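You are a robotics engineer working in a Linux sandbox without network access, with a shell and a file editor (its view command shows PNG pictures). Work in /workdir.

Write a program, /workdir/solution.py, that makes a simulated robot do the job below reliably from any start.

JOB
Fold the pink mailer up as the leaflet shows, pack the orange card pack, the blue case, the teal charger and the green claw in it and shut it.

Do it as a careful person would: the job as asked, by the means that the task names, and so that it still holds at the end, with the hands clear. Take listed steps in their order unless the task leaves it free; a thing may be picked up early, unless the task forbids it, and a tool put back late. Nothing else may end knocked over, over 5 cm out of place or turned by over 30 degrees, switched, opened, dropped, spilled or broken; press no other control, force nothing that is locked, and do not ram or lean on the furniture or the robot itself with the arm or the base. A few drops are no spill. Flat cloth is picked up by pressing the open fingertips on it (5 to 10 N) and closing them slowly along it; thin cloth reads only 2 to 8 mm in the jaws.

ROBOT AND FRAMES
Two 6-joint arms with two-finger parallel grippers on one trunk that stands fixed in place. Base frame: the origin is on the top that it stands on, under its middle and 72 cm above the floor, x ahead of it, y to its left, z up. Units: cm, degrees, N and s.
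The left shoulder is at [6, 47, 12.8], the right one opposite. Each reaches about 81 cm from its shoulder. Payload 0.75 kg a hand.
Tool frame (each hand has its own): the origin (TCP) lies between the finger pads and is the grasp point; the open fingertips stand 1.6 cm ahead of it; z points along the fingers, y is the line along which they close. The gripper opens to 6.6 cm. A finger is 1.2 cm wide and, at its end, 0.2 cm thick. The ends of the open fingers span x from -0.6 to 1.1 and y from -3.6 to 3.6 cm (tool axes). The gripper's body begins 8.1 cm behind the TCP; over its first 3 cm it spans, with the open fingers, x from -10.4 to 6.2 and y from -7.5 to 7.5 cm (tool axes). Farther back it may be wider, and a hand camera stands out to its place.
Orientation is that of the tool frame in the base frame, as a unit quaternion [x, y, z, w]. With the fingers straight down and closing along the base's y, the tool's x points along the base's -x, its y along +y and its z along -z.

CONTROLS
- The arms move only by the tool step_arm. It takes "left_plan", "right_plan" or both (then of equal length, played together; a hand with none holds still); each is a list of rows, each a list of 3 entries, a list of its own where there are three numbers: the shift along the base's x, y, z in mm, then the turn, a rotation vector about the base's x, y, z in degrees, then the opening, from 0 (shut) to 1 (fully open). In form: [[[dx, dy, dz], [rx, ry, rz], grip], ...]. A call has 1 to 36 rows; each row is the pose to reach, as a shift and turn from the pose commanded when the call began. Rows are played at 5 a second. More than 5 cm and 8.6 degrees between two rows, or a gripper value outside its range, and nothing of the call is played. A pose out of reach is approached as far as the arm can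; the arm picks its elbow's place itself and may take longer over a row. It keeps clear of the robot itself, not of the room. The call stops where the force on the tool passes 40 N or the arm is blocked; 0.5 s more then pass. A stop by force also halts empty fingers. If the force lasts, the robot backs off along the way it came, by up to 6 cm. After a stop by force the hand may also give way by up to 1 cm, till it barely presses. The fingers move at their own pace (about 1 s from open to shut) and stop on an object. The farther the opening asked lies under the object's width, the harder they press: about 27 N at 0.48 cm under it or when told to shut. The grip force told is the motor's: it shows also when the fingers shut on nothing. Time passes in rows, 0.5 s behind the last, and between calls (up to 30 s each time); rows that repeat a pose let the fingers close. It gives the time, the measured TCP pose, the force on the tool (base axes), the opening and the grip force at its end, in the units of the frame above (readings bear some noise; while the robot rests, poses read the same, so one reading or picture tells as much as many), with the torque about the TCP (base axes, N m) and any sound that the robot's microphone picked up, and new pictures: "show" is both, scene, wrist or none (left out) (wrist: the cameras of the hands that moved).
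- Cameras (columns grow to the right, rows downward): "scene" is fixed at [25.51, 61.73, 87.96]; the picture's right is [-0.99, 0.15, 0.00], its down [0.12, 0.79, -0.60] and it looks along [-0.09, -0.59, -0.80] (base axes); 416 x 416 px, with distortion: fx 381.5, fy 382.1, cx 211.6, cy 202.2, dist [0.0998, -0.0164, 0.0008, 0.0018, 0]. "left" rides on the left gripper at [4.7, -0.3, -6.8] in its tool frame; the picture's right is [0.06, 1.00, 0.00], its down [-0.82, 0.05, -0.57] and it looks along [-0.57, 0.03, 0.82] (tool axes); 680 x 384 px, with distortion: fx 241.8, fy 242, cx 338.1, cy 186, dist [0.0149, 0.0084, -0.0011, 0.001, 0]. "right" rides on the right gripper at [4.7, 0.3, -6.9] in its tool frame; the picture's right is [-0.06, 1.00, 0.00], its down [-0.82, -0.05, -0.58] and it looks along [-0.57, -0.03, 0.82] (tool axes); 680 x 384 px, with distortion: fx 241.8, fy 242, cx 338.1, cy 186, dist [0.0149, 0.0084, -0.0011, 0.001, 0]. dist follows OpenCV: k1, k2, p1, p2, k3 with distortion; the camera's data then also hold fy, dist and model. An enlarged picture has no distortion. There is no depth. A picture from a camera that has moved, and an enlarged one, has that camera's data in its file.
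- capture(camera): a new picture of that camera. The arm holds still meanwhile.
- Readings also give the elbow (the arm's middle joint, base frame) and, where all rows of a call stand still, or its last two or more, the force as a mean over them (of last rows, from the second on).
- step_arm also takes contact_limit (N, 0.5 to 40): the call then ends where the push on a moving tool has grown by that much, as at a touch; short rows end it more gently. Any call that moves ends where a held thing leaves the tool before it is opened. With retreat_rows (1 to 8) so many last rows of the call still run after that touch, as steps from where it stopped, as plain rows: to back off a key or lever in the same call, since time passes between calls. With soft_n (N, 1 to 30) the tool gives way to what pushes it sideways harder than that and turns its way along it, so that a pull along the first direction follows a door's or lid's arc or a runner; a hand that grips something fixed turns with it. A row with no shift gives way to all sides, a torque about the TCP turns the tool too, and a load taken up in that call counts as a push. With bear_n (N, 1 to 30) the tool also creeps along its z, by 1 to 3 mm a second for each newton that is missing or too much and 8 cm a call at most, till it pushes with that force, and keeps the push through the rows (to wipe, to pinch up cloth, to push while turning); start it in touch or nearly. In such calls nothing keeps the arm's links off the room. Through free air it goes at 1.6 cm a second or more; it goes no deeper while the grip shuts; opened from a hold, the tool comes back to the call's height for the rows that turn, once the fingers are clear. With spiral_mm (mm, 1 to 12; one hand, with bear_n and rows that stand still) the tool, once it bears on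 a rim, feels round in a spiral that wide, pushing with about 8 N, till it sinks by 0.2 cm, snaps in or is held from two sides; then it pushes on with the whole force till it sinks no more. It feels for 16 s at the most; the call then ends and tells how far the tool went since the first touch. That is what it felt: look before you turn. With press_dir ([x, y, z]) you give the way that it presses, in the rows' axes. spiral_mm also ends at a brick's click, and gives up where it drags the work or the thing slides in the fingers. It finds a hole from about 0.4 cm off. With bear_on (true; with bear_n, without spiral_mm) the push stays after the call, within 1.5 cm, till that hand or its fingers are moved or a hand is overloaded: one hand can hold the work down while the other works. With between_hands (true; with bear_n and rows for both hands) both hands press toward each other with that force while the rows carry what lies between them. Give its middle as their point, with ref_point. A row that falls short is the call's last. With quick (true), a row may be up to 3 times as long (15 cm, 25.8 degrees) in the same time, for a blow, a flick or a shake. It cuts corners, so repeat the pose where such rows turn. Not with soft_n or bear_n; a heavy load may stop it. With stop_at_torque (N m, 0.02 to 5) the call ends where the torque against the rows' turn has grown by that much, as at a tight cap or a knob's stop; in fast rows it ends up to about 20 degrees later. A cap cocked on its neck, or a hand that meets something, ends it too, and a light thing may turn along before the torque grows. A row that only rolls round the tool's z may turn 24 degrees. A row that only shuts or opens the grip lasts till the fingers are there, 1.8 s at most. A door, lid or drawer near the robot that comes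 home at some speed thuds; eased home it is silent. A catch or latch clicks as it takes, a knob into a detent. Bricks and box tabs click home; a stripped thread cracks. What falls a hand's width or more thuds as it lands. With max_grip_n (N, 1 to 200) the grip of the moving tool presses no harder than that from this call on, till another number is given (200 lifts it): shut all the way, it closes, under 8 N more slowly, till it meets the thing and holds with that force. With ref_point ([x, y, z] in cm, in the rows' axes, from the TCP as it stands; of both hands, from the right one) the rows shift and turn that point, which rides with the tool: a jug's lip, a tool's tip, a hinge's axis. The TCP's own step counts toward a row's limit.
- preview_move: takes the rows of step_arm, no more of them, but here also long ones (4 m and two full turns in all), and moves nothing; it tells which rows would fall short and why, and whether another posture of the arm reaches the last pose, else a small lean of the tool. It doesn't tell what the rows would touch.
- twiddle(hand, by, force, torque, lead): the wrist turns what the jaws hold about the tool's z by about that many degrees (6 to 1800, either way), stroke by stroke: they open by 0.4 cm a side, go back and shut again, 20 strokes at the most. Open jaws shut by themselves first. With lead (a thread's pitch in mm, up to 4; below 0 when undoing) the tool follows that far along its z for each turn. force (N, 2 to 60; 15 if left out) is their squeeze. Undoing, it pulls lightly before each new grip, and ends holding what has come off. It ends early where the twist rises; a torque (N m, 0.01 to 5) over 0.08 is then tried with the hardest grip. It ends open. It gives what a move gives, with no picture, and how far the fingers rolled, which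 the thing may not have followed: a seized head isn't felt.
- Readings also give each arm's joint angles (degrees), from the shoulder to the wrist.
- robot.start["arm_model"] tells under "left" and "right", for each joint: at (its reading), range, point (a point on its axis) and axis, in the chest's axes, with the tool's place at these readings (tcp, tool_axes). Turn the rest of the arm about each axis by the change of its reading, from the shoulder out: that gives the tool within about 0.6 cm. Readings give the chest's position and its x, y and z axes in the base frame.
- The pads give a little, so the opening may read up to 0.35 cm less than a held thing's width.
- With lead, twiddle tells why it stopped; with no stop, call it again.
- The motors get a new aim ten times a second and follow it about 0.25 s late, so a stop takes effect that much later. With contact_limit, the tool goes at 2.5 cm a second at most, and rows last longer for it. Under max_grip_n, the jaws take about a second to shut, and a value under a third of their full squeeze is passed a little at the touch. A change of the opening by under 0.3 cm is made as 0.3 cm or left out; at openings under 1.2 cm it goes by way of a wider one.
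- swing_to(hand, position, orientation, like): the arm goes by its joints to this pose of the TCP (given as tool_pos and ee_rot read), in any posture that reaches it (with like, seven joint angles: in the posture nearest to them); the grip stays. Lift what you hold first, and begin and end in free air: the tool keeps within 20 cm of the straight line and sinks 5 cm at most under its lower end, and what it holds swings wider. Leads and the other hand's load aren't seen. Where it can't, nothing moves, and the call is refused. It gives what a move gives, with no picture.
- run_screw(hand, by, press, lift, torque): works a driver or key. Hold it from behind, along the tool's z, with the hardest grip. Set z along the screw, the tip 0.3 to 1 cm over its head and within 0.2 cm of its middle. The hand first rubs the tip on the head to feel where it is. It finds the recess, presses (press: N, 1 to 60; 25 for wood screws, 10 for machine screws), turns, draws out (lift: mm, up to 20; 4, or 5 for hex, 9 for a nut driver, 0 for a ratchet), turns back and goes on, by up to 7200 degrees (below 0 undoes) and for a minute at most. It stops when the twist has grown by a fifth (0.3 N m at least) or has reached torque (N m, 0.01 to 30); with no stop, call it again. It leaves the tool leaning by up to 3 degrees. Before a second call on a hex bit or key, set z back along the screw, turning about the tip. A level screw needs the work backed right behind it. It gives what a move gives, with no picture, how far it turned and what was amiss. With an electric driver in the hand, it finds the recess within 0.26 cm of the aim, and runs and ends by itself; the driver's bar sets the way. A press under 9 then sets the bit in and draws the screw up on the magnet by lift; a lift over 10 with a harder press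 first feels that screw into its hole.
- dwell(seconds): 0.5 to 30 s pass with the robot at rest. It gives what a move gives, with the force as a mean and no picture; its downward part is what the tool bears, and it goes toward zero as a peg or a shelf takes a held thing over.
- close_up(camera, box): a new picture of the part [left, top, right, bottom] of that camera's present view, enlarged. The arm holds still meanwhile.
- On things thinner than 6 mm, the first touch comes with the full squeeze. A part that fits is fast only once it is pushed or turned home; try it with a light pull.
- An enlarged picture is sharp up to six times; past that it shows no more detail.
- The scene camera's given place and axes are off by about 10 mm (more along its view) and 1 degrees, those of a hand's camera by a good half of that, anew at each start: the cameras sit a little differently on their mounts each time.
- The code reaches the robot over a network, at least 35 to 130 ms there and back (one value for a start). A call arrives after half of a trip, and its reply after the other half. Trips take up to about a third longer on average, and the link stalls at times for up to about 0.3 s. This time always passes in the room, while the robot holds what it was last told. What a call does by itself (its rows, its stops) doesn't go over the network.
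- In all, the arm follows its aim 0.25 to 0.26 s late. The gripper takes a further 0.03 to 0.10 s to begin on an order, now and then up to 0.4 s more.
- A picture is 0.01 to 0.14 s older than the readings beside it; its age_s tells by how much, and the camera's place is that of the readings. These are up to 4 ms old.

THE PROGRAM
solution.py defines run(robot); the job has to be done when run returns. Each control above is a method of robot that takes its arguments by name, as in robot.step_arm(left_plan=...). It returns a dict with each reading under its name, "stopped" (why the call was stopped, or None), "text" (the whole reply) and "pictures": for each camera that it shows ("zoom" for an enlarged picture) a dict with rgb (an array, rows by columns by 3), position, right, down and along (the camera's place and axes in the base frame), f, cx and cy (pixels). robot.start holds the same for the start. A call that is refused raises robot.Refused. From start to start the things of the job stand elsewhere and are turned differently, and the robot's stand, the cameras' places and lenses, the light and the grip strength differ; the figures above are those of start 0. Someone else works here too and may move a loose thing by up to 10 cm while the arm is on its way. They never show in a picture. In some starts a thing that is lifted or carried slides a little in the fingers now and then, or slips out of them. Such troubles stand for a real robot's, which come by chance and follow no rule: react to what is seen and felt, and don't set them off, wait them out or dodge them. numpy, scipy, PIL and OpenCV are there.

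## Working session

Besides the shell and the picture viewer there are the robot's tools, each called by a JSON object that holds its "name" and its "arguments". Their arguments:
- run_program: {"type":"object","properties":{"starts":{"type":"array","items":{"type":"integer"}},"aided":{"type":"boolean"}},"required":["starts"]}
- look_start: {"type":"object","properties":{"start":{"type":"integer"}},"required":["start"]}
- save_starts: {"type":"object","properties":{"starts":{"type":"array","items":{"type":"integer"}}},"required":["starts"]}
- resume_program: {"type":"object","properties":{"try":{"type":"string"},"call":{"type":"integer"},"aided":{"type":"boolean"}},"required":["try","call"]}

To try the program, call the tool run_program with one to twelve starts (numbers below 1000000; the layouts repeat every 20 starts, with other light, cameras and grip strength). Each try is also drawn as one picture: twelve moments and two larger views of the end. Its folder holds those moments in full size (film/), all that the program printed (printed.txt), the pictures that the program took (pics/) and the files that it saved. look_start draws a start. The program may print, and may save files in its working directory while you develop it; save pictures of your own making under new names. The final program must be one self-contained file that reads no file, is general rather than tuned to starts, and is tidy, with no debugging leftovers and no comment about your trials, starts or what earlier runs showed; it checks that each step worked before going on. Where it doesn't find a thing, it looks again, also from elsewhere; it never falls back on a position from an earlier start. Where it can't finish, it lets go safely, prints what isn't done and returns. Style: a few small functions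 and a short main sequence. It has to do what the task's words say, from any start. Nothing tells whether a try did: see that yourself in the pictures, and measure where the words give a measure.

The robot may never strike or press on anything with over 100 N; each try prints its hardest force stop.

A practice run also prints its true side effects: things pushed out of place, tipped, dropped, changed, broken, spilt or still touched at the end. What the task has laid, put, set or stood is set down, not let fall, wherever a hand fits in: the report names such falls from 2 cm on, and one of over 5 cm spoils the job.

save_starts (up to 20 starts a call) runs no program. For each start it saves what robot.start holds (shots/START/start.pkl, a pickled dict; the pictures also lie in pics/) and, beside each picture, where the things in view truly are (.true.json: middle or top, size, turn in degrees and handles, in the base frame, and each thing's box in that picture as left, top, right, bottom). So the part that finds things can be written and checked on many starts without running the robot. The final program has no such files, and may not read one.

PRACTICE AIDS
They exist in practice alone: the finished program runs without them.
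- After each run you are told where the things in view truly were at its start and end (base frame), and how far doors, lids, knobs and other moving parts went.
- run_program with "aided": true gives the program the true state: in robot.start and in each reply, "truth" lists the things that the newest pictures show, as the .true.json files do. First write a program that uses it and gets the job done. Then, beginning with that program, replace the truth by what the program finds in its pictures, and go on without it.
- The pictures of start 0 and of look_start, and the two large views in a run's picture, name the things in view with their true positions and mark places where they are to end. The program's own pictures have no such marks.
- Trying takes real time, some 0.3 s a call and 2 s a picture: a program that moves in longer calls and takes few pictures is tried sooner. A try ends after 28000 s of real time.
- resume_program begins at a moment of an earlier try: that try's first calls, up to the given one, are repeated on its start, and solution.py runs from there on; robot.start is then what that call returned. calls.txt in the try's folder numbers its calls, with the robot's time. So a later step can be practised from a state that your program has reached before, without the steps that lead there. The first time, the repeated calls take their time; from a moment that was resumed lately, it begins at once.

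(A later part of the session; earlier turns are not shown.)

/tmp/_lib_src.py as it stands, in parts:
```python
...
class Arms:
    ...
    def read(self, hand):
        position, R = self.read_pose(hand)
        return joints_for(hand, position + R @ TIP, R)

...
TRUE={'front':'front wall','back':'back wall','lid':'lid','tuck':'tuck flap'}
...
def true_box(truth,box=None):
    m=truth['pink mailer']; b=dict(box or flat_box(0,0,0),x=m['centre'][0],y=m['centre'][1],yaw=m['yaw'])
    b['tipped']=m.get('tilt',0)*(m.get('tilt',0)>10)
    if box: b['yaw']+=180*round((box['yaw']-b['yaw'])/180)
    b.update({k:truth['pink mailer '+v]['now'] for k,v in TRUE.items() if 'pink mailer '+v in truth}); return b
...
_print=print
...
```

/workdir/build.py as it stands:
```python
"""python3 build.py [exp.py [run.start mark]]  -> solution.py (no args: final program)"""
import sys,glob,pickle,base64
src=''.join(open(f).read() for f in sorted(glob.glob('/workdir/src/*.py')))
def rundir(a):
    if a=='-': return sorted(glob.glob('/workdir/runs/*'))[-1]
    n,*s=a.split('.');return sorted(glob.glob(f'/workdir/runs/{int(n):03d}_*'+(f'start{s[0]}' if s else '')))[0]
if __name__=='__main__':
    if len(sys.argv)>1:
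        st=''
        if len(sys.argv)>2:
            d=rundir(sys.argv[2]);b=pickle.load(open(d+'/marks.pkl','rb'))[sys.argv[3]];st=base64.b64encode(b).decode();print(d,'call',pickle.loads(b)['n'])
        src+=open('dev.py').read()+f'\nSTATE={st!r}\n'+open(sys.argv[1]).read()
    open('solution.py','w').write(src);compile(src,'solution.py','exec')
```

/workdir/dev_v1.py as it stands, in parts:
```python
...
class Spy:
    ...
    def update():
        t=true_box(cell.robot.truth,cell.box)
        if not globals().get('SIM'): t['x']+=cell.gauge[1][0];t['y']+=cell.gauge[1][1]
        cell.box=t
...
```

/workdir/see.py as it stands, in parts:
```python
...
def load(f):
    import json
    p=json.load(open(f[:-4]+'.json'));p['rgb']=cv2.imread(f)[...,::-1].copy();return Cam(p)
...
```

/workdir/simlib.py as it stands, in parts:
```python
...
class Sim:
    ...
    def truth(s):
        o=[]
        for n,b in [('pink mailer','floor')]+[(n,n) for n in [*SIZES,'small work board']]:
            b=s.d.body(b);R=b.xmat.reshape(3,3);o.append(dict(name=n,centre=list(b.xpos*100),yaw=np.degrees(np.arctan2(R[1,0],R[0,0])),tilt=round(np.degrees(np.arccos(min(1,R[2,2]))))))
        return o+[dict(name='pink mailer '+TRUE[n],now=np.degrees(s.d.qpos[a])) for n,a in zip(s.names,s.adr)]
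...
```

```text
truly, at the start (base frame, cm): pink mailer middle [22.7, -2.4, 0.2], turned 111.0 degrees; orange card pack middle [7.5, 32.5, 1.6], turned 94.0 degrees; pink mailer inside top [22.3, -2.6, 0.3], turned 111.0 degrees; blue case middle [16.1, 32.9, 1.6], turned 84.0 degrees; teal charger middle [30.9, 32.7, 1.7], turned 170.0 degrees; green claw middle [23.5, 32.0, 2.4], turned 98.0 degrees; pink mailer left inner wall middle [30.2, -21.9, 0.2], turned to 0.0 degrees (shut 90.0, open 0.0); small work board middle [19.0, 32.5, 0.3], turned 90.0 degrees; pink mailer left wall top middle [29.0, -18.7, 0.2], turned to 0.0 degrees (shut 90.0, open 0.0); pink mailer left outer wall middle [27.8, -15.5, 0.2], turned to 0.0 degrees (shut 90.0, open 0.0); pink mailer left back ear middle [18.5, -18.5, 0.2], turned to 0.0 degrees (shut 90.0, open 0.0); pink mailer left front ear middle [36.6, -11.5, 0.2], turned to -0.0 degrees (shut 90.0, open 0.0); pink mailer right front ear middle [26.9, 13.6, 0.2], turned to -0.0 degrees (shut 90.0, open 0.0); pink mailer right inner wall middle [15.2, 17.1, 0.2], turned to 0.0 degrees (shut 90.0, open 0.0)
truly, at the end (base frame, cm): small work board middle [19.0, 32.5, 0.3], turned 90.0 degrees; pink mailer right front ear middle [28.6, 12.1, 3.2], turned to 89.6 degrees (shut 90.0, open 0.0); pink mailer right wall top middle [25.3, 10.4, 6.5], turned to 83.8 degrees (shut 90.0, open 0.0); pink mailer right outer wall middle [25.1, 10.7, 3.3], turned to 89.6 degrees (shut 90.0, open 0.0); pink mailer left wall top middle [34.6, -8.4, 6.5], turned to 82.8 degrees (shut 90.0, open 0.0); pink mailer right inner wall middle [25.4, 10.1, 3.4], turned to 95.5 degrees (shut 90.0, open 0.0); pink mailer right lid wing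 middle [25.7, 9.6, 3.9], turned to 93.2 degrees (shut 90.0, open 0.0); pink mailer left outer wall middle [34.7, -8.7, 3.3], turned to 89.6 degrees (shut 90.0, open 0.0); pink mailer left inner wall middle [34.4, -8.1, 3.4], turned to 96.5 degrees (shut 90.0, open 0.0); pink mailer left lid wing middle [34.2, -7.6, 3.9], turned to 91.2 degrees (shut 90.0, open 0.0)
truly, parts that move: pink mailer left inner wall turns from 90 (shut) to 0 (open) degrees: 0 at the start, 0 to 108.2 on the way, 96.5 at the end; pink mailer left wall top turns from 90 (shut) to 0 (open) degrees: 0 at the start, -0.1 to 82.9 on the way, 82.8 at the end; pink mailer left outer wall turns from 90 (shut) to 0 (open) degrees: 0 at the start, -0.1 to 89.9 on the way, 89.6 at the end; pink mailer left back ear turns from 90 (shut) to 0 (open) degrees: 0 at the start, 0 to 153.4 on the way, 89.6 at the end; pink mailer left front ear turns from 90 (shut) to 0 (open) degrees: -0 at the start, -39 to 153.9 on the way, 89.6 at the end; pink mailer right front ear turns from 90 (shut) to 0 (open) degrees: -0 at the start, -39 to 154 on the way, 89.6 at the end; pink mailer right inner wall turns from 90 (shut) to 0 (open) degrees: 0 at the start, 0 to 110.1 on the way, 95.5 at the end; pink mailer left lid wing turns from 90 (shut) to 0 (open) degrees: 0 at the start, 0 to 155.9 on the way, 91.2 at the end

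start 69: the program ran to its end; ended at 1799 s after 679 calls; force stops 1, the hardest at 40 N; side effects: none; picture: runs/044_start69/film.png
truly, at the start (base frame, cm): pink mailer middle [14.2, -24.0, 0.2], turned 58.0 degrees; orange card pack middle [31.8, 14.1, 1.6], turned 49.0 degrees; pink mailer inside top [13.9, -23.8, 0.3], turned 58.0 degrees; blue case middle [38.2, 8.3, 1.6], turned 39.0 degrees; teal charger middle [48.5, -2.2, 1.7], turned 125.0 degrees; green claw middle [42.8, 2.5, 2.4], turned 53.0 degrees; small work board middle [40.0, 6.0, 0.3], turned 45.0 degrees; pink mailer right inner wall middle [25.3, -6.2, 0.2], turned to 0.0 degrees (shut 90.0, open 0.0); pink mailer right wall top middle [23.5, -9.1, 0.2], turned to 0.0 degrees (shut 90.0, open 0.0); pink mailer right front ear middle [29.6, -17.6, 0.2], turned to -0.0 degrees (shut 90.0, open 0.0); pink mailer front wall middle [22.5, -29.1, 0.2], turned to 0.0 degrees (shut 90.0, open 0.0); pink mailer right outer wall middle [21.6, -12.1, 0.2], turned to 0.0 degrees (shut 90.0, open 0.0); pink mailer right back ear middle [13.2, -7.4, 0.2], turned to 0.0 degrees (shut 90.0, open 0.0); pink mailer left front ear middle [15.3, -40.5, 0.2], turned to -0.0 degrees (shut 90.0, open 0.0); pink mailer right lid wing middle [4.0, -3.4, 0.2], turned to 0.0 degrees (shut 90.0, open 0.0); pink mailer left outer wall middle [6.8, -35.9, 0.2], turned to 0.0 degrees (shut 90.0, open 0.0)
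truly, at the end (base frame, cm): pink mailer middle [15.5, 0.6, 0.2], turned 102.0 degrees; orange card pack middle [31.8, 14.1, 1.6], turned 49.0 degrees; pink mailer inside top [15.1, 0.5, 0.3], turned 102.0 degrees; blue case middle [38.2, 8.3, 1.6], turned 39.0 degrees; teal charger middle [48.5, -2.2, 1.7], turned 125.0 degrees; green claw middle [42.8, 2.5, 2.4], turned 53.0 degrees; pink mailer left wall top middle [18.4, -13.9, 5.5], turned to 33.4 degrees (shut 90.0, open 0.0); pink mailer left lid wing middle [11.3, -12.6, 13.1], turned to 0.1 degrees (shut 90.0, open 0.0); pink mailer left inner wall middle [17.9, -11.1, 7.0], turned to 72.4 degrees (shut 90.0, open 0.0); pink mailer left outer wall middle [18.0, -11.9, 2.6], turned to 51.9 degrees (shut 90.0, open 0.0)
truly, parts that move: pink mailer right inner wall turns from 90 (shut) to 0 (open) degrees: 0 at the start, -0.1 to 111.2 on the way, 91.9 at the end; pink mailer right wall top turns from 90 (shut) to 0 (open) degrees: 0 at the start, -0.3 to 95.9 on the way, 87.4 at the end; pink mailer right front ear turns from 90 (shut) to 0 (open) degrees: -0 at the start, -27.9 to 152.8 on the way, 89.6 at the end; pink mailer front wall turns from 90 (shut) to 0 (open) degrees: 0 at the start, 0 to 147 on the way, 91.1 at the end; pink mailer right outer wall turns from 90 (shut) to 0 (open) degrees: 0 at the start, 0 to 90.3 on the way, 89.6 at the end; pink mailer right back ear turns from 90 (shut) to 0 (open) degrees: 0 at the start, 0 to 150.9 on the way, 89.6 at the end; pink mailer left front ear turns from 90 (shut) to 0 (open) degrees: -0 at the start, -27.9 to 151.4 on the way, 89.2 at the end; pink mailer right lid wing turns from 90 (shut) to 0 (open) degrees: 0 at the start, 0 to 0.3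 on the way, 0.1 at the end
Stopped: locking a side did not work. Not done: fold the mailer, pack the orange card pack, pack the blue case, pack the teal charger, pack the green claw, shut the mailer.

start 71: the program ran to its end; ended at 1979 s after 795 calls; force stops 2, the hardest at 40 N; side effects: none; picture: runs/044_start71/film.png
truly, at the start (base frame, cm): pink mailer middle [22.4, -18.0, 0.2], turned 71.0 degrees; orange card pack middle [36.2, 16.5, 1.6], turned 49.0 degrees; pink mailer inside top [22.0, -17.8, 0.3], turned 71.0 degrees; blue case middle [42.6, 10.7, 1.6], turned 39.0 degrees; teal charger middle [52.9, 0.2, 1.7], turned 125.0 degrees; green claw middle [47.2, 4.9, 2.4], turned 53.0 degrees; pink mailer right inner wall middle [29.4, 1.8, 0.2], turned to 0.0 degrees (shut 90.0, open 0.0); small work board middle [44.4, 8.4, 0.3], turned 45.0 degrees; pink mailer right wall top middle [28.2, -1.5, 0.2], turned to 0.0 degrees (shut 90.0, open 0.0); pink mailer right outer wall middle [27.1, -4.8, 0.2], turned to 0.0 degrees (shut 90.0, open 0.0); pink mailer right front ear middle [36.0, -8.5, 0.2], turned to -0.0 degrees (shut 90.0, open 0.0); pink mailer front wall middle [31.6, -21.2, 0.2], turned to 0.0 degrees (shut 90.0, open 0.0); pink mailer right back ear middle [17.8, -2.0, 0.2], turned to 0.0 degrees (shut 90.0, open 0.0); pink mailer left front ear middle [27.1, -33.9, 0.2], turned to -0.0 degrees (shut 90.0, open 0.0); pink mailer back wall middle [13.2, -14.7, 0.2], turned to -0.0 degrees (shut 90.0, open 0.0); pink mailer left outer wall middle [17.8, -31.2, 0.2], turned to 0.0 degrees (shut 90.0, open 0.0)
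truly, at the end (base frame, cm): pink mailer middle [32.4, -14.4, 0.2], turned 52.0 degrees; pink mailer inside top [32.1, -14.2, 0.3], turned 52.0 degrees; pink mailer left wall top middle [25.9, -22.7, 6.5], turned to 80.7 degrees (shut 90.0, open 0.0); pink mailer left outer wall middle [25.7, -22.9, 3.3], turned to 89.6 degrees (shut 90.0, open 0.0); pink mailer left lid wing middle [26.5, -22.0, 3.9], turned to 92.0 degrees (shut 90.0, open 0.0); pink mailer left inner wall middle [26.1, -22.4, 3.5], turned to 98.6 degrees (shut 90.0, open 0.0); pink mailer front wall middle [37.6, -18.6, 3.3], turned to 89.2 degrees (shut 90.0, open 0.0); pink mailer tuck flap middle [37.4, -18.4, 3.2], turned to 88.8 degrees (shut 90.0, open 0.0); pink mailer lid middle [32.4, -14.4, 6.2], turned to 90.8 degrees (shut 90.0, open 0.0); pink mailer back wall middle [27.2, -10.3, 3.3], turned to 91.2 degrees (shut 90.0, open 0.0)
truly, parts that move: pink mailer right inner wall turns from 90 (shut) to 0 (open) degrees: 0 at the start, -0.1 to 110.5 on the way, 89.8 at the end; pink mailer right wall top turns from 90 (shut) to 0 (open) degrees: 0 at the start, -0.4 to 98.2 on the way, 89.5 at the end; pink mailer right outer wall turns from 90 (shut) to 0 (open) degrees: 0 at the start, 0 to 90 on the way, 89.6 at the end; pink mailer right front ear turns from 90 (shut) to 0 (open) degrees: -0 at the start, -32.1 to 156.5 on the way, 89.6 at the end; pink mailer front wall turns from 90 (shut) to 0 (open) degrees: 0 at the start, 0 to 148 on the way, 89.2 at the end; pink mailer right back ear turns from 90 (shut) to 0 (open) degrees: 0 at the start, 0 to 150 on the way, 89.6 at the end; pink mailer left front ear turns from 90 (shut) to 0 (open) degrees: -0 at the start, -32.1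 to 149.2 on the way, 89.6 at the end; pink mailer back wall turns from 90 (shut) to 0 (open) degrees: -0 at the start, -0.1 to 92 on the way, 91.2 at the end

start 74: the program ran to its end; ended at 888 s after 407 calls; force stops 1, the hardest at 55 N; side effects: none; picture: runs/044_start74/film.png
truly, at the start (base frame, cm): pink mailer middle [13.9, -18.8, 0.2], turned 49.0 degrees; orange card pack middle [31.8, 14.1, 1.6], turned 49.0 degrees; pink mailer inside top [13.6, -18.5, 0.3], turned 49.0 degrees; blue case middle [38.2, 8.3, 1.6], turned 39.0 degrees; teal charger middle [48.5, -2.2, 1.7], turned 125.0 degrees; green claw middle [42.8, 2.5, 2.4], turned 53.0 degrees; small work board middle [40.0, 6.0, 0.3], turned 45.0 degrees; pink mailer right front ear middle [30.0, -15.0, 0.2], turned to -0.0 degrees (shut 90.0, open 0.0); pink mailer front wall middle [21.2, -25.2, 0.2], turned to 0.0 degrees (shut 90.0, open 0.0); pink mailer right inner wall middle [27.6, -3.0, 0.2], turned to 0.0 degrees (shut 90.0, open 0.0); pink mailer right outer wall middle [23.0, -8.2, 0.2], turned to 0.0 degrees (shut 90.0, open 0.0); pink mailer right wall top middle [25.3, -5.6, 0.2], turned to 0.0 degrees (shut 90.0, open 0.0); pink mailer right back ear middle [15.4, -2.3, 0.2], turned to 0.0 degrees (shut 90.0, open 0.0); pink mailer left front ear middle [12.3, -35.3, 0.2], turned to -0.0 degrees (shut 90.0, open 0.0); pink mailer back wall middle [6.4, -12.4, 0.2], turned to -0.0 degrees (shut 90.0, open 0.0); pink mailer right lid wing middle [6.9, 3.1, 0.2], turned to 0.0 degrees (shut 90.0, open 0.0)
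truly, at the end (base frame, cm): pink mailer middle [11.7, -21.8, 0.2], turned -33.0 degrees; orange card pack middle [31.8, 14.1, 1.6], turned 49.0 degrees; pink mailer inside top [11.9, -21.4, 0.3], turned -33.0 degrees; blue case middle [38.2, 8.3, 1.6], turned 39.0 degrees; teal charger middle [48.5, -2.2, 1.7], turned 125.0 degrees; green claw middle [42.8, 2.5, 2.4], turned 53.0 degrees; pink mailer right inner wall middle [29.3, -33.1, 0.2], turned to 0.1 degrees (shut 90.0, open 0.0); pink mailer right wall top middle [26.4, -31.2, 0.2], turned to -0.1 degrees (shut 90.0, open 0.0); pink mailer right outer wall middle [23.5, -29.3, 0.2], turned to 0.3 degrees (shut 90.0, open 0.0); pink mailer right back ear middle [24.4, -21.5, 4.4], turned to 88.5 degrees (shut 90.0, open 0.0); pink mailer right lid wing middle [30.9, -14.2, 8.2], turned to 1.3 degrees (shut 90.0, open 0.0); pink mailer front wall middle [8.0, -27.5, 3.3], turned to 87.9 degrees (shut 90.0, open 0.0); pink mailer back wall middle [16.6, -14.1, 2.1], turned to 38.8 degrees (shut 90.0, open 0.0); pink mailer lid middle [20.7, -7.7, 8.1], turned to -0.9 degrees (shut 90.0, open 0.0)
truly, parts that move: pink mailer right front ear turns from 90 (shut) to 0 (open) degrees: -0 at the start, -32.4 to -0 on the way, -14.9 at the end; pink mailer front wall turns from 90 (shut) to 0 (open) degrees: 0 at the start, 0 to 148.1 on the way, 87.9 at the end; pink mailer right inner wall turns from 90 (shut) to 0 (open) degrees: 0 at the start, 0 to 0.3 on the way, 0.1 at the end; pink mailer right outer wall turns from 90 (shut) to 0 (open) degrees: 0 at the start, -0.1 to 0.8 on the way, 0.3 at the end; pink mailer right wall top turns from 90 (shut) to 0 (open) degrees: 0 at the start, -0.3 to 0 on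 the way, -0.1 at the end; pink mailer right back ear turns from 90 (shut) to 0 (open) degrees: 0 at the start, 0 to 148.8 on the way, 88.5 at the end; pink mailer left front ear turns from 90 (shut) to 0 (open) degrees: -0 at the start, -32.4 to 149.2 on the way, 88.4 at the end; pink mailer back wall turns from 90 (shut) to 0 (open) degrees: -0 at the start, -0.1 to 88.5 on the way, 38.8 at the end
Stopped: folding the front ear+ did not work. Not done: fold the mailer, pack the orange card pack, pack the blue case, pack the teal charger, pack the green claw, shut the mailer.

start 76: the program ran to its end; ended at 777 s after 378 calls; force stops 1, the hardest at 40 N; side effects: none; picture: runs/044_start76/film.png
truly, at the start (base frame, cm): pink mailer middle [15.1, -21.4, 0.2], turned 37.0 degrees; orange card pack middle [31.8, 14.1, 1.6], turned 49.0 degrees; pink mailer inside top [14.9, -21.1, 0.3], turned 37.0 degrees; blue case middle [38.2, 8.3, 1.6], turned 39.0 degrees; teal charger middle [48.5, -2.2, 1.7], turned 125.0 degrees; green claw middle [42.8, 2.5, 2.4], turned 53.0 degrees; small work board middle [40.0, 6.0, 0.3], turned 45.0 degrees; pink mailer right front ear middle [31.7, -20.9, 0.2], turned to -0.0 degrees (shut 90.0, open 0.0); pink mailer right outer wall middle [26.3, -12.9, 0.2], turned to 0.0 degrees (shut 90.0, open 0.0); pink mailer right wall top middle [29.0, -10.8, 0.2], turned to 0.0 degrees (shut 90.0, open 0.0); pink mailer right inner wall middle [31.8, -8.7, 0.2], turned to 0.0 degrees (shut 90.0, open 0.0); pink mailer right back ear middle [20.0, -5.5, 0.2], turned to 0.0 degrees (shut 90.0, open 0.0); pink mailer front wall middle [21.1, -29.2, 0.2], turned to 0.0 degrees (shut 90.0, open 0.0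); pink mailer right lid wing middle [12.8, 1.5, 0.2], turned to 0.0 degrees (shut 90.0, open 0.0); pink mailer back wall middle [9.2, -13.6, 0.2], turned to -0.0 degrees (shut 90.0, open 0.0); pink mailer left front ear middle [10.3, -37.3, 0.2], turned to -0.0 degrees (shut 90.0, open 0.0)
truly, at the end (base frame, cm): pink mailer middle [13.4, -21.9, 0.2], turned -34.0 degrees; orange card pack middle [31.8, 14.1, 1.6], turned 49.0 degrees; pink mailer inside top [13.6, -21.6, 0.3], turned -34.0 degrees; blue case middle [38.2, 8.3, 1.6], turned 39.0 degrees; teal charger middle [48.5, -2.2, 1.7], turned 125.0 degrees; green claw middle [42.8, 2.5, 2.4], turned 53.0 degrees; pink mailer right front ear middle [20.2, -35.7, 3.2], turned to -17.0 degrees (shut 90.0, open 0.0); pink mailer right inner wall middle [30.7, -33.7, 0.2], turned to 0.1 degrees (shut 90.0, open 0.0); pink mailer right wall top middle [27.9, -31.8, 0.2], turned to -0.1 degrees (shut 90.0, open 0.0); pink mailer right outer wall middle [25.0, -29.8, 0.2], turned to 0.0 degrees (shut 90.0, open 0.0); pink mailer right back ear middle [26.1, -22.0, 4.4], turned to 89.2 degrees (shut 90.0, open 0.0); pink mailer right lid wing middle [32.7, -14.9, 8.4], turned to 0.4 degrees (shut 90.0, open 0.0); pink mailer front wall middle [9.6, -27.5, 3.3], turned to 88.3 degrees (shut 90.0, open 0.0); pink mailer back wall middle [18.5, -14.4, 2.2], turned to 39.5 degrees (shut 90.0, open 0.0); pink mailer lid middle [22.7, -8.3, 8.3], turned to -0.2 degrees (shut 90.0, open 0.0)
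truly, parts that move: pink mailer right front ear turns from 90 (shut) to 0 (open) degrees: -0 at the start, -40.5 to -0 on the way, -17 at the end; pink mailer right outer wall turns from 90 (shut) to 0 (open) degrees: 0 at the start, 0 to 0.8 on the way, 0 at the end; pink mailer right wall top turns from 90 (shut) to 0 (open) degrees: 0 at the start, -0.3 to 0 on the way, -0.1 at the end; pink mailer right inner wall turns from 90 (shut) to 0 (open) degrees: 0 at the start, 0 to 0.3 on the way, 0.1 at the end; pink mailer right back ear turns from 90 (shut) to 0 (open) degrees: 0 at the start, 0 to 151.2 on the way, 89.2 at the end; pink mailer front wall turns from 90 (shut) to 0 (open) degrees: 0 at the start, 0 to 150.1 on the way, 88.3 at the end; pink mailer right lid wing turns from 90 (shut) to 0 (open) degrees: 0 at the start, 0 to 0.4 on the way, 0.4 at the end; pink mailer back wall turns from 90 (shut) to 0 (open) degrees: -0 at the start, -0.1 to 88.2 on the way, 39.5 at the end
Stopped: folding the front ear+ did not work. Not done: fold the mailer, pack the orange card pack, pack the blue case, pack the teal charger, pack the green claw, shut the mailer.

start 78: the program ran to its end; ended at 1465 s after 575 calls; force stops 0; side effects: none; picture: runs/044_start78/film.png
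truly, at the start (base frame, cm): pink mailer middle [24.3, -20.1, 0.2], turned 20.0 degrees; orange card pack middle [32.1, 18.3, 1.6], turned 59.0 degrees; pink mailer inside top [24.2, -19.7, 0.3], turned 20.0 degrees; blue case middle [39.4, 13.6, 1.6], turned 49.0 degrees; teal charger middle [51.3, 4.9, 1.7], turned 135.0 degrees; green claw middle [44.9, 8.6, 2.4], turned 63.0 degrees; small work board middle [41.5, 11.6, 0.3], turned 55.0 degrees; pink mailer right outer wall middle [37.5, -15.3, 0.2], turned to 0.0 degrees (shut 90.0, open 0.0); pink mailer right lid wing middle [29.0, 2.5, 0.2], turned to 0.0 degrees (shut 90.0, open 0.0); pink mailer right wall top middle [40.8, -14.1, 0.2], turned to 0.0 degrees (shut 90.0, open 0.0); pink mailer right back ear middle [33.7, -6.4, 0.2], turned to 0.0 degrees (shut 90.0, open 0.0); pink mailer right front ear middle [40.3, -24.6, 0.2], turned to -0.0 degrees (shut 90.0, open 0.0); pink mailer back wall middle [21.0, -10.8, 0.2], turned to -0.0 degrees (shut 90.0, open 0.0); pink mailer front wall middle [27.7, -29.3, 0.2], turned to 0.0 degrees (shut 90.0, open 0.0); pink mailer right inner wall middle [44.0, -12.9, 0.2], turned to 0.0 degrees (shut 90.0, open 0.0); pink mailer tuck flap middle [14.5, 6.9, 0.2], turned to -0.0 degrees (shut 90.0, open 0.0)
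truly, at the end (base frame, cm): pink mailer middle [33.4, -14.5, 4.8], turned -128.0 degrees; orange card pack middle [32.1, 18.3, 1.6], turned 59.0 degrees; pink mailer inside top [33.7, -14.7, 4.6], turned -128.0 degrees; blue case middle [39.4, 13.6, 1.6], turned 49.0 degrees; teal charger middle [51.3, 4.9, 1.7], turned 135.0 degrees; green claw middle [44.9, 8.6, 2.4], turned 63.0 degrees; pink mailer right inner wall middle [20.7, -31.1, 4.9], turned to 0.9 degrees (shut 90.0, open 0.0); pink mailer right lid wing middle [40.1, -34.9, 0.1], turned to 0.1 degrees (shut 90.0, open 0.0); pink mailer right back ear middle [33.1, -27.6, 3.2], turned to 89.2 degrees (shut 90.0, open 0.0); pink mailer right wall top middle [22.7, -28.4, 4.8], turned to 0.8 degrees (shut 90.0, open 0.0); pink mailer right front ear middle [26.5, -22.5, 9.7], turned to 88.7 degrees (shut 90.0, open 0.0); pink mailer right outer wall middle [24.8, -25.6, 4.8], turned to 0.3 degrees (shut 90.0, open 0.0); pink mailer lid middle [47.3, -25.2, 0.1], turned to -1.1 degrees (shut 90.0, open 0.0); pink mailer front wall middle [31.2, -12.8, 11.7], turned to 87.6 degrees (shut 90.0, open 0.0); pink mailer tuck flap middle [54.7, -30.9, 0.0], turned to 0.0 degrees (shut 90.0, open 0.0); pink mailer back wall middle [39.7, -19.4, 0.2], turned to 43.9 degrees (shut 90.0, open 0.0)
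truly, parts that move: pink mailer right outer wall turns from 90 (shut) to 0 (open) degrees: 0 at the start, -0.2 to 9.1 on the way, 0.3 at the end; pink mailer right lid wing turns from 90 (shut) to 0 (open) degrees: 0 at the start, 0 to 0.2 on the way, 0.1 at the end; pink mailer right wall top turns from 90 (shut) to 0 (open) degrees: 0 at the start, 0 to 1.6 on the way, 0.8 at the end; pink mailer right back ear turns from 90 (shut) to 0 (open) degrees: 0 at the start, 0 to 152.3 on the way, 89.2 at the end; pink mailer right front ear turns from 90 (shut) to 0 (open) degrees: -0 at the start, -31.4 to 156.5 on the way, 88.7 at the end; pink mailer back wall turns from 90 (shut) to 0 (open) degrees: -0 at the start, -0.1 to 91.2 on the way, 43.9 at the end; pink mailer front wall turns from 90 (shut) to 0 (open) degrees: 0 at the start, 0 to 147.9 on the way, 87.6 at the end; pink mailer right inner wall turns from 90 (shut) to 0 (open) degrees: 0 at the start, 0 to 1.1 on the way, 0.9 at the end
Stopped: locking a side did not work. Not done: fold the mailer, pack the orange card pack, pack the blue case, pack the teal charger, pack the green claw, shut the mailer.
```

```bash
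cd /workdir; cat no.py; for s in 64 65 74 76; do echo "--- $s"; python3 no.py 44.$s 130 330 | cut -c1-1500; done
```

```text
"""nt.py RUN.START [from [to]]: notes in short"""
import sys,re,build
lo,hi=(list(map(int,sys.argv[2:]))+[99999])[:2] if len(sys.argv)>2 else (0,99999)
o='';last={};e0=None
for l in open(build.rundir(sys.argv[1])+'/notes.txt' if sys.argv[1]!='s' else 'sim/notes.txt'):
    n,k,*w=l.split();t=''
    if k=='==': t='\n'+n+' '+' '.join(w[:-1]).split(' the ')[-1].upper()+':'
    elif k in('look','survey','GLANCE'):
        t=f' {k[0].upper()}{n}'+('' if last.get('p')and max(abs(int(a)-int(b)) for a,b in zip(last['p'],w[:3]))<2 else '(%s)'%','.join(w[:3]));last['p']=w[:3]
        if w[3:4]==['e']:
            e=list(map(float,w[4:7]));w=w[:3]+w[7:]
            if e0 is None or max(abs(e[0]-e0[0]),abs(e[1]-e0[1]),abs(e[2])/6)>.35: t+=' E%.1f,%.1f,%.0f'%tuple(e)
            e0=e0 or e
        for a in w[3:]:
            m=re.match(r'([a-z]+[+-]|fr|ba|li|tu)(-?\d+)(?:\((.*)\))?$',a) if a[:2] not in('fr','ba','li','tu','ti') else re.match(r'(..)(-?\d+)(?:\((.*)\))?$',a)
            v=int(m[2]);tr=int(m[3]) if m[3] not in('?',None) else None;old=last.get(m[1],(0,0))
            if abs(v-old[0])>6 or (tr is not None and abs(tr-old[1])>6):
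                t+=f' {m[1]}={v}'+('?' if tr is None else f'({tr})' if abs(tr-v)>4 else '');last[m[1]]=v,v if tr is None else tr
    elif k=='plan': t=f' P{w[0]}{w[1]}{w[3][1:-1]},{w[5][1:-1]}'
    elif k=='slide': t=' S(%s)'%','.join(w);last['p']=w
    elif k=='way': t=''.join(w[2:])+(f'#{w[0]}' if w[0]!='13' else '')+(f'~{w[1]}' if float(w[1])<1 else '')
    elif k=='!!': t=f' <{n} '+' '.join(w).split(': ',1)[-1][:44]+'>'
    elif k=='o': t=' {'+'|'.join(p.strip() for p in ' '.join([k]+w).split('|') if abs(float(p.split()[1]))<11 and abs(float(p.split()[2]))<7)+'}'
    elif k!='board': t=' '+' '.join([k]+w)
    if lo<=int(n)<=hi: o+=t
print(sys.argv[1],o)
--- 64
44.64  L133 be+=23
133 BACK EAR+: P0.13l5,238 L155 be+=90
155 BACK EAR-: S(24,-11,133)r#9 L166 P0.11r0,161 L179 be-=22
179 BACK EAR-: P0.08r10,162 L201 be-=90
201 BACK: S(12,-17,252)r#9 L212(13,-19,211) S(13,-17,251)r#9 L223(12,-18,248) P1.83r3,4 L245 ba=40?
245 FRONT EAR-: S(12,-17,237)r#9 L256(12,-17,239) <256 no place on the table suits this step> L265 <265 no place on the table suits this step> L274 <274 no place on the table suits this step> L285 S(12,-15,239)r#9 L296 P1.42l1,0 L319 fe-=97
319 FRONT EAR+: S(24,-16,478)r#10 L329(13,-22,329) S(23,-16,469) <329 neither hand can slide the mailer>
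--- 65
44.65  L136 be+=24
136 BACK EAR+: P0.57l7,238 L158 be+=91
158 BACK EAR-: S(25,-10,131)r#9 L169 P0.11r0,161 L182 be-=23
182 BACK EAR-: P0.06r0,124 L204 be-=91
204 BACK: S(11,-16,232)r#9 L215(13,-18,212) S(11,-16,232)r#9 L226 P2.07r0,8 <232 a pose is out of reach> L243 P2.01r0,8 <249 a pose is out of reach> L260 P1.93r3,8 <266 a pose is out of reach> L277 P2.67r3,8 L299 ba=38
299 FRONT EAR-: P0.29l0,4 L321 fe-=92
321 FRONT EAR+: S(25,-14,122) <321 neither hand can slide the mailer>
--- 74
44.74  L133 P0.12l3,169 L146 be+=24 t-=90? i-=89?
146 BACK EAR+: P0.16l5,238 L168 be+=89
168 BACK EAR-: S(23,-10,137)r#9 L179 t-=1? i-=1? P0.11r0,161 L192 be-=22
192 BACK EAR-: P0.03r0,125 L214 be-=91
214 BACK: S(11,-16,236)r#11 L225 P1.84r3,8 <231 a pose is out of reach> L242 P1.89r0,8 <248 stopped in row 6 (right hand): the force on > L259 P2.10r3,8 L281 ba=38
281 FRONT EAR-: P0.30l1,0 L304 fe-=89
304 FRONT EAR+: S(23,-15,476)r#4 L315(10,-18,266) S(24,-16,476)r#7 L325(12,-22,326) S(24,-14,476) <325 neither hand can slide the mailer>
--- 76
44.76  L139(17,-23,71) P0.21l3,131 L152 be+=23
152 BACK EAR+: P0.11l5,238 L174 be+=90
174 BACK EAR-: S(23,-11,130)r#9~-5.5 L185 P0.11r0,161 L198 be-=23
198 BACK EAR-: P0.29r14,163 L220 be-=92
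220 BACK: S(13,-17,249)r L231(13,-18,246) P1.91r3,4 L253 ba=39 fe+=0?
253 FRONT EAR-: S(11,-17,236)r#9 L264 fe+=-17? P0.75l3,0 L286 fe-=90
286 FRONT EAR+: S(17,-20,455)r#10 L296(13,-22,325) S(23,-16,475) <296 neither hand can slide the mailer> L305(13,-22,325) S(23,-16,475) <305 neither hand can slide the mailer> L314(13,-22,325) S(21,-18,455) <314 neither hand can slide the mailer> L324(13,-22,325) S(23,-16,475) <324 neither hand can slide the mailer>
```

```bash
cd /workdir; for s in 61 62 63 69 78; do echo "--- $s"; python3 no.py 44.$s 250 700 | cut -c1-1100; done
```

```text
--- 61
44.61  L259 P0.05l0,3 L281 fe+=92
281 LOCKING A SIDE:
281 INNER-: S(18,-8,-224)r#9 L292 P0.06r0,117 L305 P0.41r0,122 L318 o-=15? i-=8(13) S(30,-9,-244)r#9 L329 P0.39r1,5 G333 ba=91 L362 ba=45 o-=48? t-=51(32) i-=52(70) P0.70r1,3 <368 stopped in row 25 (right hand): the held thi> L379 E2.1,0.8,-0 ti=44 L387 P1.18r1,3 <393 stopped in row 21 (right hand): the held thi> L404 E1.9,0.9,-0 t-=47(22) L412 P1.54r1,3 <419 the inner wall has caught on something> L430(31,-8,-247) E1.3,0.5,-1 ti=28 fr=84 ba=52? li=-7(0) t-=80(20) i-=80 L438 ba=41 S(24,-12,-147)r#11 L449 P0.72l5,5 <467 stopped in row 3 (left hand): the force on t> L478(25,-12,-150) t-=47(18) i-=50(78) S(19,-14,-130)r#9 L489 P0.66l5,5 <495 stopped in row 25 (left hand): the held thin> L506 E-1.2,1.2,-0 ti=44 L514(24,-18,-117) S(30,-14,-117)r#9 L525 P1.19l5,5 <552 stopped in row 4 (left hand): the force on t> L563 t-=51(32) P1.46l5,3 <575 stopped in row 6 (left hand): the force on t> L586(29,-14,-115) i-=50(68) <586 locking a side did not work. Not done: fold >
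--- 62
44.62  L260 fe-=90
260 FRONT EAR+: S(24,-14,118)r L271 P0.06l0,3 L293 fe+=93
293 LOCKING A SIDE:
293 INNER-: S(26,-15,108)r#9 L304(25,-15,110) P0.11r0,162 L317 P0.57r0,162 L330 o-=15? S(21,-10,220)r#12 L341 P0.14l5,3 L381 o-=49? t-=51(33) i-=51(68) P0.64l5,3 <388 the inner wall has caught on something> L399(21,-9,222) E-0.7,1.2,-0 ti=39 t-=49(16) i-=51(83) L407(24,-13,209) P1.01l5,5 L440 t-=51(29) i-=54(74) S(28,-10,98)r#12 L452 P0.58r1,3 <458 stopped in row 24 (right hand): the held thi> L473(29,-10,102) E1.2,0.3,1 ti=32(21) ba=54? o-=84(48) t-=78(30) i-=78(73) L481 ba=43 o-=46? t-=51(30) i-=53(73) P1.28r1, <485 stopped in row 8 (right hand): the force on > L496(28,-7,99) be-=85(80) P1.42r0,5 L533 be-=90 P1.75r2,3 <539 stopped in row 32 (right hand): the held thi> L550 S(25,1,239) <550 neither hand can slide the mailer> L561(30,-7,99) <561 locking a side did not work. Not done: fold >
--- 63
44.63  L251 fe-=91
251 FRONT EAR+: S(25,-15,112)r#14 L262 P0.04l0,3 L284 fe+=91
284 LOCKING A SIDE:
284 INNER-: S(23,-15,112)r#9 L295 P0.11r0,162 L308 P0.51r0,162 L321 o-=15? S(21,-11,222)r#12 L332 P0.17l5,3 L366 o-=50? t-=50(29) i-=50(69) P0.64l5,3 G370 E0.8,0.3,0 ba=91 L402 ba=46 S(26,-11,101)r L413 P0.43r0,3 <419 stopped in row 31 (right hand): the held thi> L430(30,-14,102) E1.9,0.8,0 ti=40 L438 S(30,-8,92) <438 neither hand can slide the mailer> L447(30,-14,102) S(24,-16,232) <447 neither hand can slide the mailer> L457(30,-14,102) S(24,-16,232) <457 neither hand can slide the mailer> L467(30,-14,102) S(30,-6,92) <467 neither hand can slide the mailer> L476(30,-14,102) S(24,-10,272) <476 neither hand can slide the mailer> L486(30,-14,102) <486 locking a side did not work. Not done: fold >
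--- 69
44.69  L258 P1.03l3,0 L280 fe-=90
280 FRONT EAR+: S(22,-16,473)r#9 L290(13,-21,312) S(23,-15,472)r#4 L301(16,-24,342) S(24,-16,472)r#14 L312 P0.03l0,3 L334 fe+=91
334 LOCKING A SIDE:
334 INNER+: S(18,-26,431)r#9 L345 P0.17l3,164 <352 stopped in row 15 (right hand): the force on> L363 P0.62l4,61 L376(18,-27,429) S(8,-25,429)r#9 L386 P0.32l3,61 L398 o+=17 S(22,-15,469)r#9 L409 P1.43l5,4 L428 ba=90? o+=90 t+=90 i+=90
428 LOCKING A SIDE:
428 INNER-: S(18,-3,479)r#9 L439 P0.06r0,14 L451 P0.46r1,116 L464 o-=14? i-=7(15) P0.25r0,121 L505 o-=48? t-=53(35) i-=54(72) P0.74r1,121 <511 stopped in row 32 (right hand): the held thi> L522 P1.06r0,121 <528 stopped in row 31 (right hand): the held thi> L539 S(21,-11,479)r#9 L550 P0.61r1,121 <556 stopped in row 23 (right hand): the held thi> L568(21,-11,480) P1.49r0,121 <574 stopped in row 27 (right hand): the held thi> L585 P1.48r1,121 L626 S(15,0,459)r#9 L637 P1.35r1,115 <643 stopped in row 32 (right hand): the held thi> L654 P1.39r1,115 <660 stopped in row 32 (right hand): the held thi> L671 E-1.0,-0.0,0 <671 locking a side did not work. Not done: fold >
--- 78
44.78  L259 fe-=90
259 FRONT EAR+: S(30,-14,124)r L270 P0.04l0,3 L292 fe+=92
292 LOCKING A SIDE:
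292 INNER-: S(18,-12,124)r#9 L303 P0.11r0,51 L316 o+=89? t+=47? i+=47? o-=16? S(30,-10,104)r#9 L327(30,-11,114) o+=0 t+=0 i+=0? S(26,-11,114)r#9~0.9 L338 P0.82r2,5 <345 stopped in row 13 (right hand): the held thi> L356 o-=50? t-=50(42) i-=51(60) P0.84r1,5 G360 ba=91 <362 stopped in row 25 (right hand): the held thi> L373(26,-11,115) ba=44 S(24,-11,215)r#11 L384 P0.42l5,3 <390 stopped in row 20 (left hand): the held thin> L401 E-1.4,1.5,0 ti=43 t-=48(33) L409(26,-14,205) S(28,-14,235)r#9 L420(27,-15,231) P0.65l5,5 G424 ba=91 L456 ba=45? i-=50(70) P1.08l5,5 G460 ba=91 L492 ba=45? S(16,-14,231)l#9 L503 P0.81l5,5 <509 stopped in row 32 (left hand): the held thin> L521 P1.65l5,5 <527 stopped in row 24 (left hand): the held thin> L539 S(32,-13,233)r#9 L550 P1.47l5,3 G554(32,-14,231) ba=91 <556 stopped in row 21 (left hand): the held thin> L567 E-1.9,1.0,0 ba=44? <567 locking a side did not work. Not done: fold >
```

```bash
cd /workdir; cat sh.py cl.sh; python3 sh.py 44.63 lt2 336 362 | ./cl.sh | cut -c1-200
```

```text
"""python3 sh.py run what [from [to]]: l,r hands (true tip in box frame), t truth"""
exec(open('/workdir/lib.py').read())
def f(v,n=1): return ' '.join(f'%.{n}f'%x for x in v)
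what=sys.argv[2];lo=int(sys.argv[3]) if len(sys.argv)>3 else 0;hi=int(sys.argv[4]) if len(sys.argv)>4 else 9999;truth={}
for e in (loadlog(sys.argv[1]) if sys.argv[1]!='s' else pickle.load(open('/workdir/sim/log.pkl','rb'))):
    now={t['name']:t for t in e.get('truth',[])};truth.update(now)
    if 'left_tool_pos' not in e or 'aim' not in e or not lo<=e['n']<=hi or (not e['tag'] and not e['stopped'] and 'a' not in what): continue
    b=true_box(truth,e['box']) if 'pink mailer' in truth and 'e' not in what else e['box'];Rb=turn(b['yaw']*Z);c=np.array([b['x'],b['y'],0]);o=''
    A=Arms.__new__(Arms);A.reading=e;A.offset=e['offset']
    for h in HANDS:
        if h[0] in what:
            p=A.pose(h);a=tip_of(h,e['aim'][h][0])[0]
            o+=f"|{h[0]} {f((p.tip-c)@Rb,2 if '2' in what else 1)} e {f((p.tip-a)@Rb,2 if '2' in what else 1)} F {f(np.array(e[h+'_wrist_force'])@Rb,0)} g{p.gap:.1f}"
    if 't' in what:
        o+=' '+' '.join(f"{short(k)}{b[k]:.0f}" for k,v in TRUE.items() if 'pink mailer '+v in now and abs(b[k])>1.5)+f" M{f([b['x'],b['y']])} {b['yaw']:.0f}"+(f" tilt{truth['pink mailer']['tilt']}" if truth['pink mailer']['tilt'] else '')
    snd=[l for l in e.get('text','').split('\n') if 'click' in l or 'sound' in l or 'thud' in l]
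    print(e['n'],e['tag'],(e['stopped'] or '')[:70],o,*snd)
#!/bin/bash
sed 's/ fe+[89][0-9]//; s/ be+[89][0-9]//; s/ fe-[89][0-9]//; s/ be-[89][0-9]//; s/ [oti][+-]\(89\|90\|91\)//g; s/ fr\(8[6-9]\|9[01]\)//' | cut -c1-${1:-220}
338 laso l  |l -10.61 -0.06 5.17 e 0.85 0.31 3.03 F 2 13 1 g4.2 t-13 i-104 w--3 M20.1 -11.2 223
339 laso l  |l -10.75 -0.45 2.96 e 0.63 0.19 0.83 F 9 14 0 g1.8 t-30 i-133 M20.2 -11.2 222
340 laso l  |l -10.93 -0.33 3.32 e 0.20 0.36 0.36 F 5 10 -5 g1.2 t-46 i-127 M20.4 -11.1 222 tilt1
341 laso l  |l -10.84 -0.72 2.30 e 0.20 0.23 0.40 F 3 4 6 g2.4 t-36 i-130 M20.5 -11.1 221
342 laso l  |l -11.18 -0.62 2.61 e -0.15 0.33 0.30 F 1 3 -8 g0.8 t-56 i-123 M20.5 -11.1 221 tilt1
343 laso l  |l -11.19 -0.69 2.17 e -0.06 -0.14 -0.44 F 6 16 11 g0.8 t-59 i-121 M20.3 -11.0 222
344 laso l  |l -11.20 -0.56 2.16 e -0.06 -0.21 -0.01 F 6 16 18 g0.8 t-60 i-120 M20.3 -11.0 223
345 laso l  |l -11.20 -0.59 2.14 e -0.07 -0.23 -0.02 F 7 15 23 g0.8 t-60 i-119 M20.3 -11.0 223
346 laso l  |l -11.25 -1.47 0.41 e -0.11 -1.25 -1.73 F 5 9 16 g0.9 t-60 i-119 M20.2 -10.9 223
347 laso l  |l -11.20 -1.11 1.65 e -0.11 -0.08 -0.25 F 1 -3 -9 g2.5 t-52 i-118 M20.5 -11.2 221
348 laso l  |l -11.10 -1.16 1.92 e -0.18 0.19 0.26 F -1 -1 -0 g0.9 t-56 i-122 M20.7 -11.2 220
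349 laso l  |l -11.23 -1.12 1.67 e -0.21 -0.03 -0.24 F 2 7 13 g0.8 t-59 i-120 M20.6 -11.2 221
350 laso l  |l -11.24 -1.14 1.64 e -0.22 -0.04 -0.03 F 1 8 18 g0.8 t-60 i-119 M20.6 -11.2 221
351 laso l  |l -11.27 -1.29 1.40 e -0.24 -0.34 -0.24 F 4 8 19 g0.8 t-61 i-119 M20.5 -11.1 221
352 laso l  |l -11.24 -1.62 0.41 e -0.26 -0.93 -0.99 F 5 10 23 g0.9 t-62 i-118 M20.5 -11.0 222
353 laso l  |l -10.80 -1.42 1.80 e 0.12 -0.07 -0.10 F -1 -2 -8 g2.4 t-52 i-115 M20.7 -11.2 220
354 laso l  |l -11.14 -1.46 2.00 e -0.33 0.28 0.19 F 1 6 0 g0.8 t-58 i-122 M20.9 -11.3 219
355 laso l  |l -11.20 -1.40 1.79 e -0.28 -0.05 -0.20 F 4 12 12 g0.8 t-59 i-120 M20.7 -11.2 220
356 laso l  |l -11.22 -1.41 1.78 e -0.29 -0.06 -0.01 F 6 17 23 g0.8 t-60 i-120 M20.7 -11.2 220
357 laso l  |l -11.21 -1.43 1.77 e -0.29 -0.08 -0.01 F 4 13 22 g0.8 t-60 i-119 M20.7 -11.2 220
358 laso l  |l -11.23 -1.89 0.40 e -0.27 -0.87 -1.37 F 6 15 19 g0.9 t-61 i-119 M20.6 -11.1 221
359 laso l  |l -10.98 -1.33 1.88 e -0.06 0.02 -0.02 F 1 -0 -7 g2.4 t-52 i-116 M20.7 -11.2 220
360 laso l  |l -9.98 -1.51 9.23 e 0.38 -0.14 -1.02 F 8 16 -8 g0.9 o+9 t-42 i-127 M20.4 -10.3 224 tilt9
361 laso l  |l -10.04 -1.69 10.03 e 0.30 -0.28 -0.22 F 3 6 -5 g0.9 o+3 t-42 i-127 M20.3 -10.2 223 tilt9
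```

```bash
cd /workdir; cat > an10.py <<'E'
"""an10.py RUN...: every side pry and roll: truth of outer/top/inner per call"""
exec(open('/workdir/lib.py').read())
for r in sys.argv[1:]:
  for d in sorted(glob.glob(f'runs/0{r.split(".")[0]}_start{r.split(".")[1] if "." in r else "*"}')):
    L=pickle.load(open(d+'/log.pkl','rb'));truth={};o=d.split('start')[1];last=None;prev={};k=0;rolls=0
    for e in L:
        now={t['name']:t for t in e.get('truth',[])};truth.update(now)
        if 'aim' not in e or not e['box']: continue
        b=true_box(truth,e['box']);t=e['tag'][:2]
        if t in('i+','i-'): side=t[1]
        if t in('i+','i-','la'):
            if t!=last: o+=f' |{t}@{e["n"]}:';k=0;rolls=rolls+1 if t=='la' else 0
            s=tuple(round(b[x+side]) if 'pink mailer '+TRUE[x+side] in now else '_' for x in('top','inner'))
            if s!=prev and k<(5 if t=='la' else 9) and rolls<3 and s!=('_','_'): o+=' %s/%s'%s;k+=1
            prev=s
            if 'click' in str(e.get('heard')): o+='*'
        if t or e['call']=='capture': last=t
    import re
    _print(re.sub(r'( \|\w\w@\d+:(?= \||$))','',o))
E
python3 an10.py 44.60 44.61 44.62 44.63 44.68 44.69 44.71 44.78 43.46 43.52 43.53 43.59 43.41 | cut -c1-420
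```

```text
60 |i-@363: 0/0 -2/13 |i-@376: 1/15 0/15 |la@400: 72/41 79/90 70/110 71/109 73/107* |i+@431: 0/0 |i+@444: 2/9 _/9 |la@468: 90/24 76/94 72/108 73/107 76/104*
61 |i-@295: 0/0 -2/12 |i-@308: 1/14 0/13 |la@332: 14/99 32/133 47/127 38/128 56/124 |la@365: 34/101 40/96 34/74 32/70
62 |i-@307: 0/0 -1/12 |i-@320: 2/15 1/14 |la@344: 23/91 41/129 56/123 58/121 59/120 |la@384: -3/140 -2/145 20/105 16/83
63 |i-@298: 0/0 -2/12 |i-@311: 1/15 0/14 |la@335: 13/104 30/133 46/127 36/130 56/123 |la@369: 53/123 58/121 60/120 60/119 61/119
68 |i-@304: 0/_ 0/0 0/16 |i-@317: 3/19 2/18 |la@330: 68/48 80/88 72/108 73/107 80/100* |i+@360: 0/0 _/13 |i+@373: -2/13 _/13 |i+@401: 1/15 _/15 |la@414: 87/34 78/91 70/110 71/109 73/108*
69 |i+@348: 0/0 |i+@366: 0/_ 0/0 3/4 |i+@388: 3/_ 6/7 6/6 |la@412: 96/18 80/88 69/111 71/109 74/106* |i-@441: 0/0 |i-@454: 1/16 0/15 _/15 |la@467: 17/99 44/127 56/123 59/121 59/120 |la@508: 54/122 34/72
71 |i-@344: 0/0 -2/14 |i-@368: 1/16 0/16 |la@393: 65/42 76/95 70/110 81/100* 80/99 |i+@422: 0/2 1/3 _/3 |i+@440: 0/2 _/2 |la@464: 98/13 76/94 70/110 71/109 72/108*
78 |i-@306: 0/0 |la@341: 79/34 69/110 70/110 43/62 42/60 |la@359: 38/96 58/101 43/62 41/60
46 |i-@363: 1/_ 0/3 |la@387: 95/16 78/91 70/110 72/108 79/101* |i+@417: 0/2 _/2 |la@441: 90/12 82/85 70/110 72/109 81/100*
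52 |i-@307: 0/_ 0/0 10/1 |i-@320: 13/4 12/3 |la@333: 95/11 77/92 70/110 72/108 81/100* |i+@362: 0/0 _/11 |i+@375: 2/14 _/13 |la@399: 76/34 79/91 74/106 75/105 77/103*
53 |i-@302: 0/0 4/-2 |i-@326: 7/1 7/0 |la@350: 91/9 75/96 68/112 69/111 79/101* |i+@380: 0/1 0/0 _/0 0/0 |i+@398: 0/1 1/3 _/3 |i+@428: 0/2 _/2 |la@452: 88/12 77/94 71/109 73/107 81/100*
59 |i-@398: 0/_ 0/0 4/4 1/1 |i-@416: 0/1 3/4 |i-@429: 3/_ 6/7 5/7 |la@453: 90/17 73/100 67/113 68/112 81/99* |i+@504: 0/0 _/0 0/0 |i+@522: -1/1 |i+@535: 1/14 _/13 |la@579: 80/31 77/92 69/111 71/109 77/103*
41 |i-@338: 0/_ 0/1 |i-@356: 0/_ 0/3 |la@380: 94/14 74/98 71/109 73/107 79/101* |i+@410: 0/0 1/1 _/1 |i+@428: 0/0 0/1 _/1 |i+@446: 0/1 |i+@471: 3/7 _/6 |la@495: 88/18 77/93 71/109 72/108 74/106*
```

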